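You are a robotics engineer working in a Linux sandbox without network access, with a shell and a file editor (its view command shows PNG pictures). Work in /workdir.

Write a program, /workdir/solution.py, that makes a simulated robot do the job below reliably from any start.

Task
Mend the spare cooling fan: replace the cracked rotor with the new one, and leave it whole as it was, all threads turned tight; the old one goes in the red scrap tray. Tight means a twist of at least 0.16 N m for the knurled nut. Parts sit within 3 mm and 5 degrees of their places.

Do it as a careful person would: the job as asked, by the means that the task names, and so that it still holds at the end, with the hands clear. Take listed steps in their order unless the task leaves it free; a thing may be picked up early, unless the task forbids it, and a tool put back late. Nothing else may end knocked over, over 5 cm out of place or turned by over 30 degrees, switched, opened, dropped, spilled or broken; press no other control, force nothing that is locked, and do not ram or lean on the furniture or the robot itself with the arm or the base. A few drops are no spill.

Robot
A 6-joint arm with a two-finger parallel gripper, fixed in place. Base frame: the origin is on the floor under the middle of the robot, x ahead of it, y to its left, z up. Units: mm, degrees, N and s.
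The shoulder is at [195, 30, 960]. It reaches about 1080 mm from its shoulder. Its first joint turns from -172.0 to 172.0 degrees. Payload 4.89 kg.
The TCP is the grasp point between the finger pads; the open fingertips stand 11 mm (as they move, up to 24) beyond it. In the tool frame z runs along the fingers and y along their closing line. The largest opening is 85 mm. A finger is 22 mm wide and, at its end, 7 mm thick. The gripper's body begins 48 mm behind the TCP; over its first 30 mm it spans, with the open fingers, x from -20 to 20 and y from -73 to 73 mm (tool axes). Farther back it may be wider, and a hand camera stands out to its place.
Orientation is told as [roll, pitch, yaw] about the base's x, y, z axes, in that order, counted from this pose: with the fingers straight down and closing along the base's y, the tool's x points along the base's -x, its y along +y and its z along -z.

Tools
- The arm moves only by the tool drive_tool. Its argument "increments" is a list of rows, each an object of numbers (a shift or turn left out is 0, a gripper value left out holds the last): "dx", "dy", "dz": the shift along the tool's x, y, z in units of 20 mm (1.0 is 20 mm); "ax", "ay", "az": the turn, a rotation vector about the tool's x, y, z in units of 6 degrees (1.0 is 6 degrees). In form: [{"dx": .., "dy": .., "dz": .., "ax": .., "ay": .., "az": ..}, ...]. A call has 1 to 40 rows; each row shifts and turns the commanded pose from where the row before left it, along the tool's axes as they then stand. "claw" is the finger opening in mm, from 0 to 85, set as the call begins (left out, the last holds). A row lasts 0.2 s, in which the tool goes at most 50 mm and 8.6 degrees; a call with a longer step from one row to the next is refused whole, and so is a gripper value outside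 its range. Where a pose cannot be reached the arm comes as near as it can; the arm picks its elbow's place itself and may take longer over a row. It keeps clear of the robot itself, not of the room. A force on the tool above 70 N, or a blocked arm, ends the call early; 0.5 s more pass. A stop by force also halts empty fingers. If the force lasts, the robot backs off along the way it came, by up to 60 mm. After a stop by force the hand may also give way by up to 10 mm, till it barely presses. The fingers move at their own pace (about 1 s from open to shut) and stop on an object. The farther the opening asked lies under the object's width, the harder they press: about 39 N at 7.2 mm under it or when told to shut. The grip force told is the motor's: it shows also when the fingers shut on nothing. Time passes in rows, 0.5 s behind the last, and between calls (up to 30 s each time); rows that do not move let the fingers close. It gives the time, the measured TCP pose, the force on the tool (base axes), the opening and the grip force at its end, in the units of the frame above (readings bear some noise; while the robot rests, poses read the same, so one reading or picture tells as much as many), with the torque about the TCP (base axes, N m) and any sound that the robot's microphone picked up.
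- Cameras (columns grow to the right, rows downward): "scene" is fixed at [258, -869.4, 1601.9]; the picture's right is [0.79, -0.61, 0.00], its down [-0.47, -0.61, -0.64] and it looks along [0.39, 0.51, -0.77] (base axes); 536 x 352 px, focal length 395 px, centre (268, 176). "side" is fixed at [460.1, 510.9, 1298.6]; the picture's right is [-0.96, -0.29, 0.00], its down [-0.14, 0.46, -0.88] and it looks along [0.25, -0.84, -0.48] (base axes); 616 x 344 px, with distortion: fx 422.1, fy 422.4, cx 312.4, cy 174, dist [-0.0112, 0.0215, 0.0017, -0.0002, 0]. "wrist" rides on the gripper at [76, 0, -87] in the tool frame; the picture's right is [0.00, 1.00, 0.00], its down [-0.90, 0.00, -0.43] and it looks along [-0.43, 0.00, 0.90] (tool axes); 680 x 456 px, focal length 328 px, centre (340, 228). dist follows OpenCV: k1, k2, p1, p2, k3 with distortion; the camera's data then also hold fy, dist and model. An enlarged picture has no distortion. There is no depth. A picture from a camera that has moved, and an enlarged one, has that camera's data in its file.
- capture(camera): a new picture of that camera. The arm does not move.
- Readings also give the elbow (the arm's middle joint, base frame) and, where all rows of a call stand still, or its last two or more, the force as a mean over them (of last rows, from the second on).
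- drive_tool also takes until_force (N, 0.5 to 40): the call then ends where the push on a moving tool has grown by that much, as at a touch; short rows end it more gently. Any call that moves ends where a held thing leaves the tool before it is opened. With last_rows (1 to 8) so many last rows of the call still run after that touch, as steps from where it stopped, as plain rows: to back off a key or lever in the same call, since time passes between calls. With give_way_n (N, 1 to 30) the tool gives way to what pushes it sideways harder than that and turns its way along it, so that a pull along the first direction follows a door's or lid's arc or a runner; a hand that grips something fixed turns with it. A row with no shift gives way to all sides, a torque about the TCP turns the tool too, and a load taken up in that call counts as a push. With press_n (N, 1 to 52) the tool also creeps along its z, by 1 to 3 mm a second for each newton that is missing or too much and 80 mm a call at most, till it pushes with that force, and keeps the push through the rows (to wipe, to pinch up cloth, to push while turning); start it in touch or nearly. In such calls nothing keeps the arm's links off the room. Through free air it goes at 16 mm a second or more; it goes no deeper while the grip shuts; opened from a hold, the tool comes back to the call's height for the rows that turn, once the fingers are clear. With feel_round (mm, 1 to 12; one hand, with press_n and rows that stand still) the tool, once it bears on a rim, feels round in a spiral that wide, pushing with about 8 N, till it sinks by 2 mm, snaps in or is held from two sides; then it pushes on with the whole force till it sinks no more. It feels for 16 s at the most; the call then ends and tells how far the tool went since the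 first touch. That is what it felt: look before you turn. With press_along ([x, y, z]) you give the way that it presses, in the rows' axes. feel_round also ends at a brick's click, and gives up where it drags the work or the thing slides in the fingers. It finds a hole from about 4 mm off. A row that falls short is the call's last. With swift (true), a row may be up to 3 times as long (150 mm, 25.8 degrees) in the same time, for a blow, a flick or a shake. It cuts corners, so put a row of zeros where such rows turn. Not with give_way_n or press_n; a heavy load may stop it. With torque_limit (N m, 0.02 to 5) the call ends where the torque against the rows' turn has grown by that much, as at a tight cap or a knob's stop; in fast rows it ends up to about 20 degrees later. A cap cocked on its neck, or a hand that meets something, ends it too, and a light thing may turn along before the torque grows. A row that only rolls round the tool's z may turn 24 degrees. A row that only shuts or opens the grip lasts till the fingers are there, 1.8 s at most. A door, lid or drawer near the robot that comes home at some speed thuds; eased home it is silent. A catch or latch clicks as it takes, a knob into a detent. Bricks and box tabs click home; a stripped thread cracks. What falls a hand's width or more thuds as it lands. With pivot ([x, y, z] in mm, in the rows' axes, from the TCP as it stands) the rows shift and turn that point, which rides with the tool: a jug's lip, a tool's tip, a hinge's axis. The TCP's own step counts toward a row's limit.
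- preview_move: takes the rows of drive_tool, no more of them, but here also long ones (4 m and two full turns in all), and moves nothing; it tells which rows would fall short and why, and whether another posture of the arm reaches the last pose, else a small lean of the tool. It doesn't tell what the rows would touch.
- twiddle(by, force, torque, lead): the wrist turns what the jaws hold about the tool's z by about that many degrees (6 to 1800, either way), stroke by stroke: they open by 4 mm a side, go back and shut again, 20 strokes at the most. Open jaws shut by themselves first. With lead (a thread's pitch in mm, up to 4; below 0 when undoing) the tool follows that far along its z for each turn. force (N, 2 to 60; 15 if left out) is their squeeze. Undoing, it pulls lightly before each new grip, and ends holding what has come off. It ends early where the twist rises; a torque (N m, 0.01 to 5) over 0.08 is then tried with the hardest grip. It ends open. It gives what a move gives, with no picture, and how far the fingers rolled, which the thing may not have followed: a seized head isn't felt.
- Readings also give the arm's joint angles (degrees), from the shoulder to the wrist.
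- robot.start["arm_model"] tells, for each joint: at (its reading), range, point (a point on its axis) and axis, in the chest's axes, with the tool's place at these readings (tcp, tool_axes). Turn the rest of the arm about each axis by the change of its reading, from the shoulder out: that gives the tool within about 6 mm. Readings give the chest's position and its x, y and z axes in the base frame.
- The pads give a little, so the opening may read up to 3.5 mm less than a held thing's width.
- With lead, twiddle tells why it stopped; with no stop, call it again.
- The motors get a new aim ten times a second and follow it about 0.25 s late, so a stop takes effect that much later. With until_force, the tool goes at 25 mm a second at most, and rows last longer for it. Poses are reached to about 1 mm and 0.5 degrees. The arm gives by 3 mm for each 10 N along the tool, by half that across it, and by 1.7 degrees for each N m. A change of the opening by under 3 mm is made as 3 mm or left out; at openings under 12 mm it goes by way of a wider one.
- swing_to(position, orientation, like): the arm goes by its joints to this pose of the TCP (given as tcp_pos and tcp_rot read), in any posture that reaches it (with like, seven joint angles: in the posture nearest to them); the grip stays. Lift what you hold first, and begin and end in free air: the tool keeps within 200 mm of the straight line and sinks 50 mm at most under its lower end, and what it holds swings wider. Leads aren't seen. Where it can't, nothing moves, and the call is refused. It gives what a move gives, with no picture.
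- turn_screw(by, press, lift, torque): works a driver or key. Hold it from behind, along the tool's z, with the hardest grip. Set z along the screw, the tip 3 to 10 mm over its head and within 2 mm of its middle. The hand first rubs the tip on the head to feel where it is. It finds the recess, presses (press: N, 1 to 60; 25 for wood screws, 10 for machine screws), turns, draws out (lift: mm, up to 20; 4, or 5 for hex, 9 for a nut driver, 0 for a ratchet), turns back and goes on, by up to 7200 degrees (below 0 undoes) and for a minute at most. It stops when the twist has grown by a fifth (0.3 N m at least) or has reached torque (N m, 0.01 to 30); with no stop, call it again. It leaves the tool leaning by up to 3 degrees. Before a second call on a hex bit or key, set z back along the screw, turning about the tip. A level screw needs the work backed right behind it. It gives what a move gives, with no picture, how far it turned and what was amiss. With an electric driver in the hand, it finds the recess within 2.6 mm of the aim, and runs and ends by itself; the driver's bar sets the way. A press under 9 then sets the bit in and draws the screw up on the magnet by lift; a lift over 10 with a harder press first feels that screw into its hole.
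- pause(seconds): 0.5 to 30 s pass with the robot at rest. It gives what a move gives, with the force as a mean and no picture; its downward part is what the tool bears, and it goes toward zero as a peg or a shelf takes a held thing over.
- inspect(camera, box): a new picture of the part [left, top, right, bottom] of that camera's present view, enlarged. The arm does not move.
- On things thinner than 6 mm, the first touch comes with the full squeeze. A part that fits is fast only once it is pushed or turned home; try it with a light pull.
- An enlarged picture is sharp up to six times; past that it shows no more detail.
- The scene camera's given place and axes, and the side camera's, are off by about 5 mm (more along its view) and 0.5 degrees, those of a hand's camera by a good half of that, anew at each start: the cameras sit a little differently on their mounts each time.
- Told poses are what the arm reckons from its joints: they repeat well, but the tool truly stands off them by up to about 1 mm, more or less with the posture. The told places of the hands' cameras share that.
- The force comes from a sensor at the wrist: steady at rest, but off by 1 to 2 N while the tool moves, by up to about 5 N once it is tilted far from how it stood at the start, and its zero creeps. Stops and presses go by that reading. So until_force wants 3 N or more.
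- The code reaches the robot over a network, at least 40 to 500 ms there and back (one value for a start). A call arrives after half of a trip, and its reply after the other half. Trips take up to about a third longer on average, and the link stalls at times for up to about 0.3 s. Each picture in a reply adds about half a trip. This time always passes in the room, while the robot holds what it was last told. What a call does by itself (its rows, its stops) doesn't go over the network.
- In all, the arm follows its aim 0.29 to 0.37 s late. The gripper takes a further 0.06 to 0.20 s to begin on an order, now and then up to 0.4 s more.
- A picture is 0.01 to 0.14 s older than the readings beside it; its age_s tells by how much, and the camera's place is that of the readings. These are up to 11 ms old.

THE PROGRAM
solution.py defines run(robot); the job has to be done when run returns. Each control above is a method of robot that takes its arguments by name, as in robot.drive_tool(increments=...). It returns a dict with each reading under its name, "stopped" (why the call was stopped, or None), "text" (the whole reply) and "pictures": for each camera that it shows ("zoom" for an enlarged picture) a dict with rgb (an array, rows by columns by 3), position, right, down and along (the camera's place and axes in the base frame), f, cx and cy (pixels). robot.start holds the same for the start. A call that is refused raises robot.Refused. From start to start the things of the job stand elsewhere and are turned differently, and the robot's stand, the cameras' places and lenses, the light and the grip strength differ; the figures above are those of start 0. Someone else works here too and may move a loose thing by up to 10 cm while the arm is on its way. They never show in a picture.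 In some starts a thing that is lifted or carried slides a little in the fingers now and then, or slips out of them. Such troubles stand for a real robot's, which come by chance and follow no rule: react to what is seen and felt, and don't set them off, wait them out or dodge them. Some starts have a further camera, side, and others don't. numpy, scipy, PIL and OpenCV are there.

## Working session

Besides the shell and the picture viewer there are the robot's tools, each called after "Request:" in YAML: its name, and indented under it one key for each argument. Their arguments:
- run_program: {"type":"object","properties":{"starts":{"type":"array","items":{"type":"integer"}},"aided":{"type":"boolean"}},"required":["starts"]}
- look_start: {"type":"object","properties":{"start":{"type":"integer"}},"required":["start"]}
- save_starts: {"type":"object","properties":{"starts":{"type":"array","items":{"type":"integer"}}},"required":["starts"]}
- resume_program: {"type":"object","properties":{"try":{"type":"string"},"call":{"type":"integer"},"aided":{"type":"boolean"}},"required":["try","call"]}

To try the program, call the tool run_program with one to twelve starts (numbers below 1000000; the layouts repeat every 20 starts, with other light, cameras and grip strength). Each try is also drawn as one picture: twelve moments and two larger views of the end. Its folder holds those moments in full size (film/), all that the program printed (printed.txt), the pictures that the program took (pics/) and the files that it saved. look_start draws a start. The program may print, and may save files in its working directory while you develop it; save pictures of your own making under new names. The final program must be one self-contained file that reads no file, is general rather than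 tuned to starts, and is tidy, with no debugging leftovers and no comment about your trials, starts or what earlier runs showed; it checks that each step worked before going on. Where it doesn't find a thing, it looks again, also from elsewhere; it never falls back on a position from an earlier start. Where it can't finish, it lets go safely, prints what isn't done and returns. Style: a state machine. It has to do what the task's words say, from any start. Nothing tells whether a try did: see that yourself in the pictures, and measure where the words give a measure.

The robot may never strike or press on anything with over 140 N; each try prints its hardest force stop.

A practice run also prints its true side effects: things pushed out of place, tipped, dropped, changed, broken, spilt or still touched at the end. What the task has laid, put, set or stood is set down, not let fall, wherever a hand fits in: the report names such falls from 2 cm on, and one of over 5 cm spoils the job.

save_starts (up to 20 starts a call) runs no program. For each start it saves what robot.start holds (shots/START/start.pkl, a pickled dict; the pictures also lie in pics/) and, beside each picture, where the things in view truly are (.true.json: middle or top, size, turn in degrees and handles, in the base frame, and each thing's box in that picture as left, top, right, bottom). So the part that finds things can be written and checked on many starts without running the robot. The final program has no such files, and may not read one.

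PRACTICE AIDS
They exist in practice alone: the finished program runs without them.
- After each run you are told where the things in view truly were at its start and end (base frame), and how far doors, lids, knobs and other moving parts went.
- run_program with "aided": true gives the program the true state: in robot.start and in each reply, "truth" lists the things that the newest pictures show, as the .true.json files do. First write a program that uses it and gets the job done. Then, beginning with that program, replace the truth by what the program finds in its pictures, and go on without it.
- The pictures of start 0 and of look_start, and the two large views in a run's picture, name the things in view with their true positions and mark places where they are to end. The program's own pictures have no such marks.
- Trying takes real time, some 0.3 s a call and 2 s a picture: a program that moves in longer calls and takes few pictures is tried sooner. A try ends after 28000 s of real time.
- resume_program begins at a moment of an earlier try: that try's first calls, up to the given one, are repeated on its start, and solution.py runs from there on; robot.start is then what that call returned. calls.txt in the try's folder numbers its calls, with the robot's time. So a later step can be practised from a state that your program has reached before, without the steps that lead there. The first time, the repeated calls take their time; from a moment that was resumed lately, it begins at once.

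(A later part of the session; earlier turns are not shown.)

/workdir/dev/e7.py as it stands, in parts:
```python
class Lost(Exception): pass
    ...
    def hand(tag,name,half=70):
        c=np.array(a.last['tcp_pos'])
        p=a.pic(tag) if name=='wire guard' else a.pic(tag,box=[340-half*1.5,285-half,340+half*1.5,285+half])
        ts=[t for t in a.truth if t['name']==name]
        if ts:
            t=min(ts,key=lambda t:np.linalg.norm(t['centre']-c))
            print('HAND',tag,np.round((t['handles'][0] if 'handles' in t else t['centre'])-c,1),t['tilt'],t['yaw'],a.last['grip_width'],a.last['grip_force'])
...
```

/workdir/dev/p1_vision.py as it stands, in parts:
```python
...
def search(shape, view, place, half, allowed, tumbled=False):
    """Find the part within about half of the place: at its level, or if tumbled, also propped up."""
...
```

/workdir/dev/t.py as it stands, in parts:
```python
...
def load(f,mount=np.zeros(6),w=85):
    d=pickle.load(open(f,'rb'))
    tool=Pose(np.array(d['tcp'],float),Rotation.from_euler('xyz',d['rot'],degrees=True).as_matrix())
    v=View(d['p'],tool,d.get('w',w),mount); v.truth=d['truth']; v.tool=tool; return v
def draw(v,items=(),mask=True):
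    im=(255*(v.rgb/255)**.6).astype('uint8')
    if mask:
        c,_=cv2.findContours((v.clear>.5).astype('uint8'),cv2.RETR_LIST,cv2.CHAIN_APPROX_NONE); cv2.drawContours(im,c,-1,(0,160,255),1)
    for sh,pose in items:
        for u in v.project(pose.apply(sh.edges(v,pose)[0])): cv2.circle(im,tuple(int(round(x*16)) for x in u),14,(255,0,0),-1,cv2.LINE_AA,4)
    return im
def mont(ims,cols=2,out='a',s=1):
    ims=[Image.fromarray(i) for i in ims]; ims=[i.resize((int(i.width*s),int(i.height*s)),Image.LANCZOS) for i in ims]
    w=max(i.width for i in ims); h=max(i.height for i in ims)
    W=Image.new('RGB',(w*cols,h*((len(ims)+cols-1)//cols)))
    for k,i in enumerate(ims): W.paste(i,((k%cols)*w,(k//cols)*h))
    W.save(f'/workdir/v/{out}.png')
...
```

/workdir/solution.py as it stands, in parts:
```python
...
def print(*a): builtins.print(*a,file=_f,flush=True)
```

View /workdir/v/b.png

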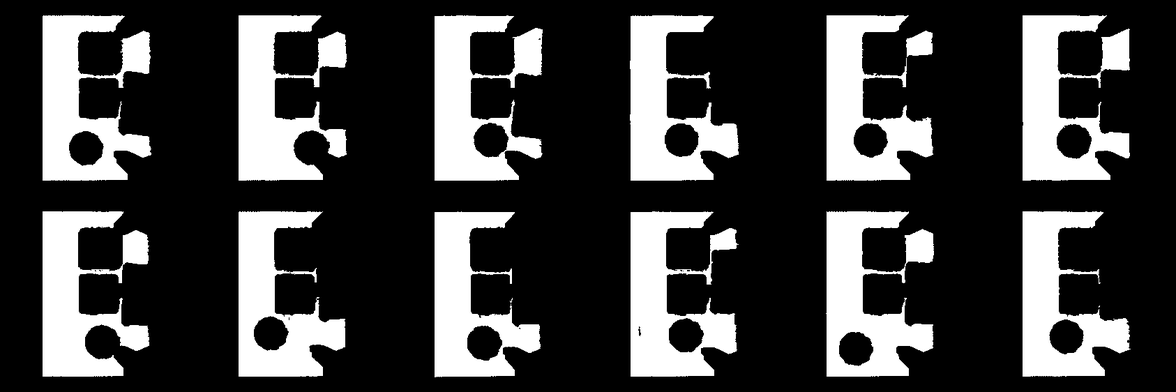

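```bash
cd /workdir; cat > dev/t6.py <<'E'
from t import *
d='/workdir/runs/011_start7'; m=MOUNTS[d][0]; ims=[]
v=load(f'{d}/guard_far0.pkl',m,55); r=search(GUARD,v,at_height(v.hand.p,777),170,lambda p:True); print(r.pose.p,r.pose.yaw,r.score,v.hand.yaw,v.hand.p); ims.append(draw(v,[(GUARD,r.pose)]))
r=fit(GUARD,v,r.pose,ANY_POSE); print(r.pose.p,r.pose.yaw,r.pose.tilt,r.score)
v=load(f'{d}/hgc.pkl',m,40); r=fit(GUARD,v,upright(v.hand.p-UP*10),ANY_POSE); print(r.pose.p,r.pose.yaw,r.score,v.hand.yaw); ims.append(draw(v,[(GUARD,r.pose)]))
print([t for t in v.truth if 'guard' in t['name']])
mont(ims)
E
python dev/t6.py
```

```text
[ 328.64 -389.75  777.  ] 0.7451314755522919 0.4658119658119658 143.2998254668533 [ 547.  -248.1  882.3]
[ 329.05 -389.48  776.63] 0.7930043358713359 0.8674765893532759 0.5128205128205128
[ 329.64 -389.62  875.77] 1.394717463953141 0.2770700636942675 112.20061087299166
[{'name': 'wire guard', 'centre': [345.0, -390.0, 758.0], 'size': [250.0, 256.0, 37.0], 'yaw': -89.0, 'tilt': 0, 'foot_top_z': [740.0, 777.0], 'handles': [[329.0, -390.0, 770.0]]}]
```

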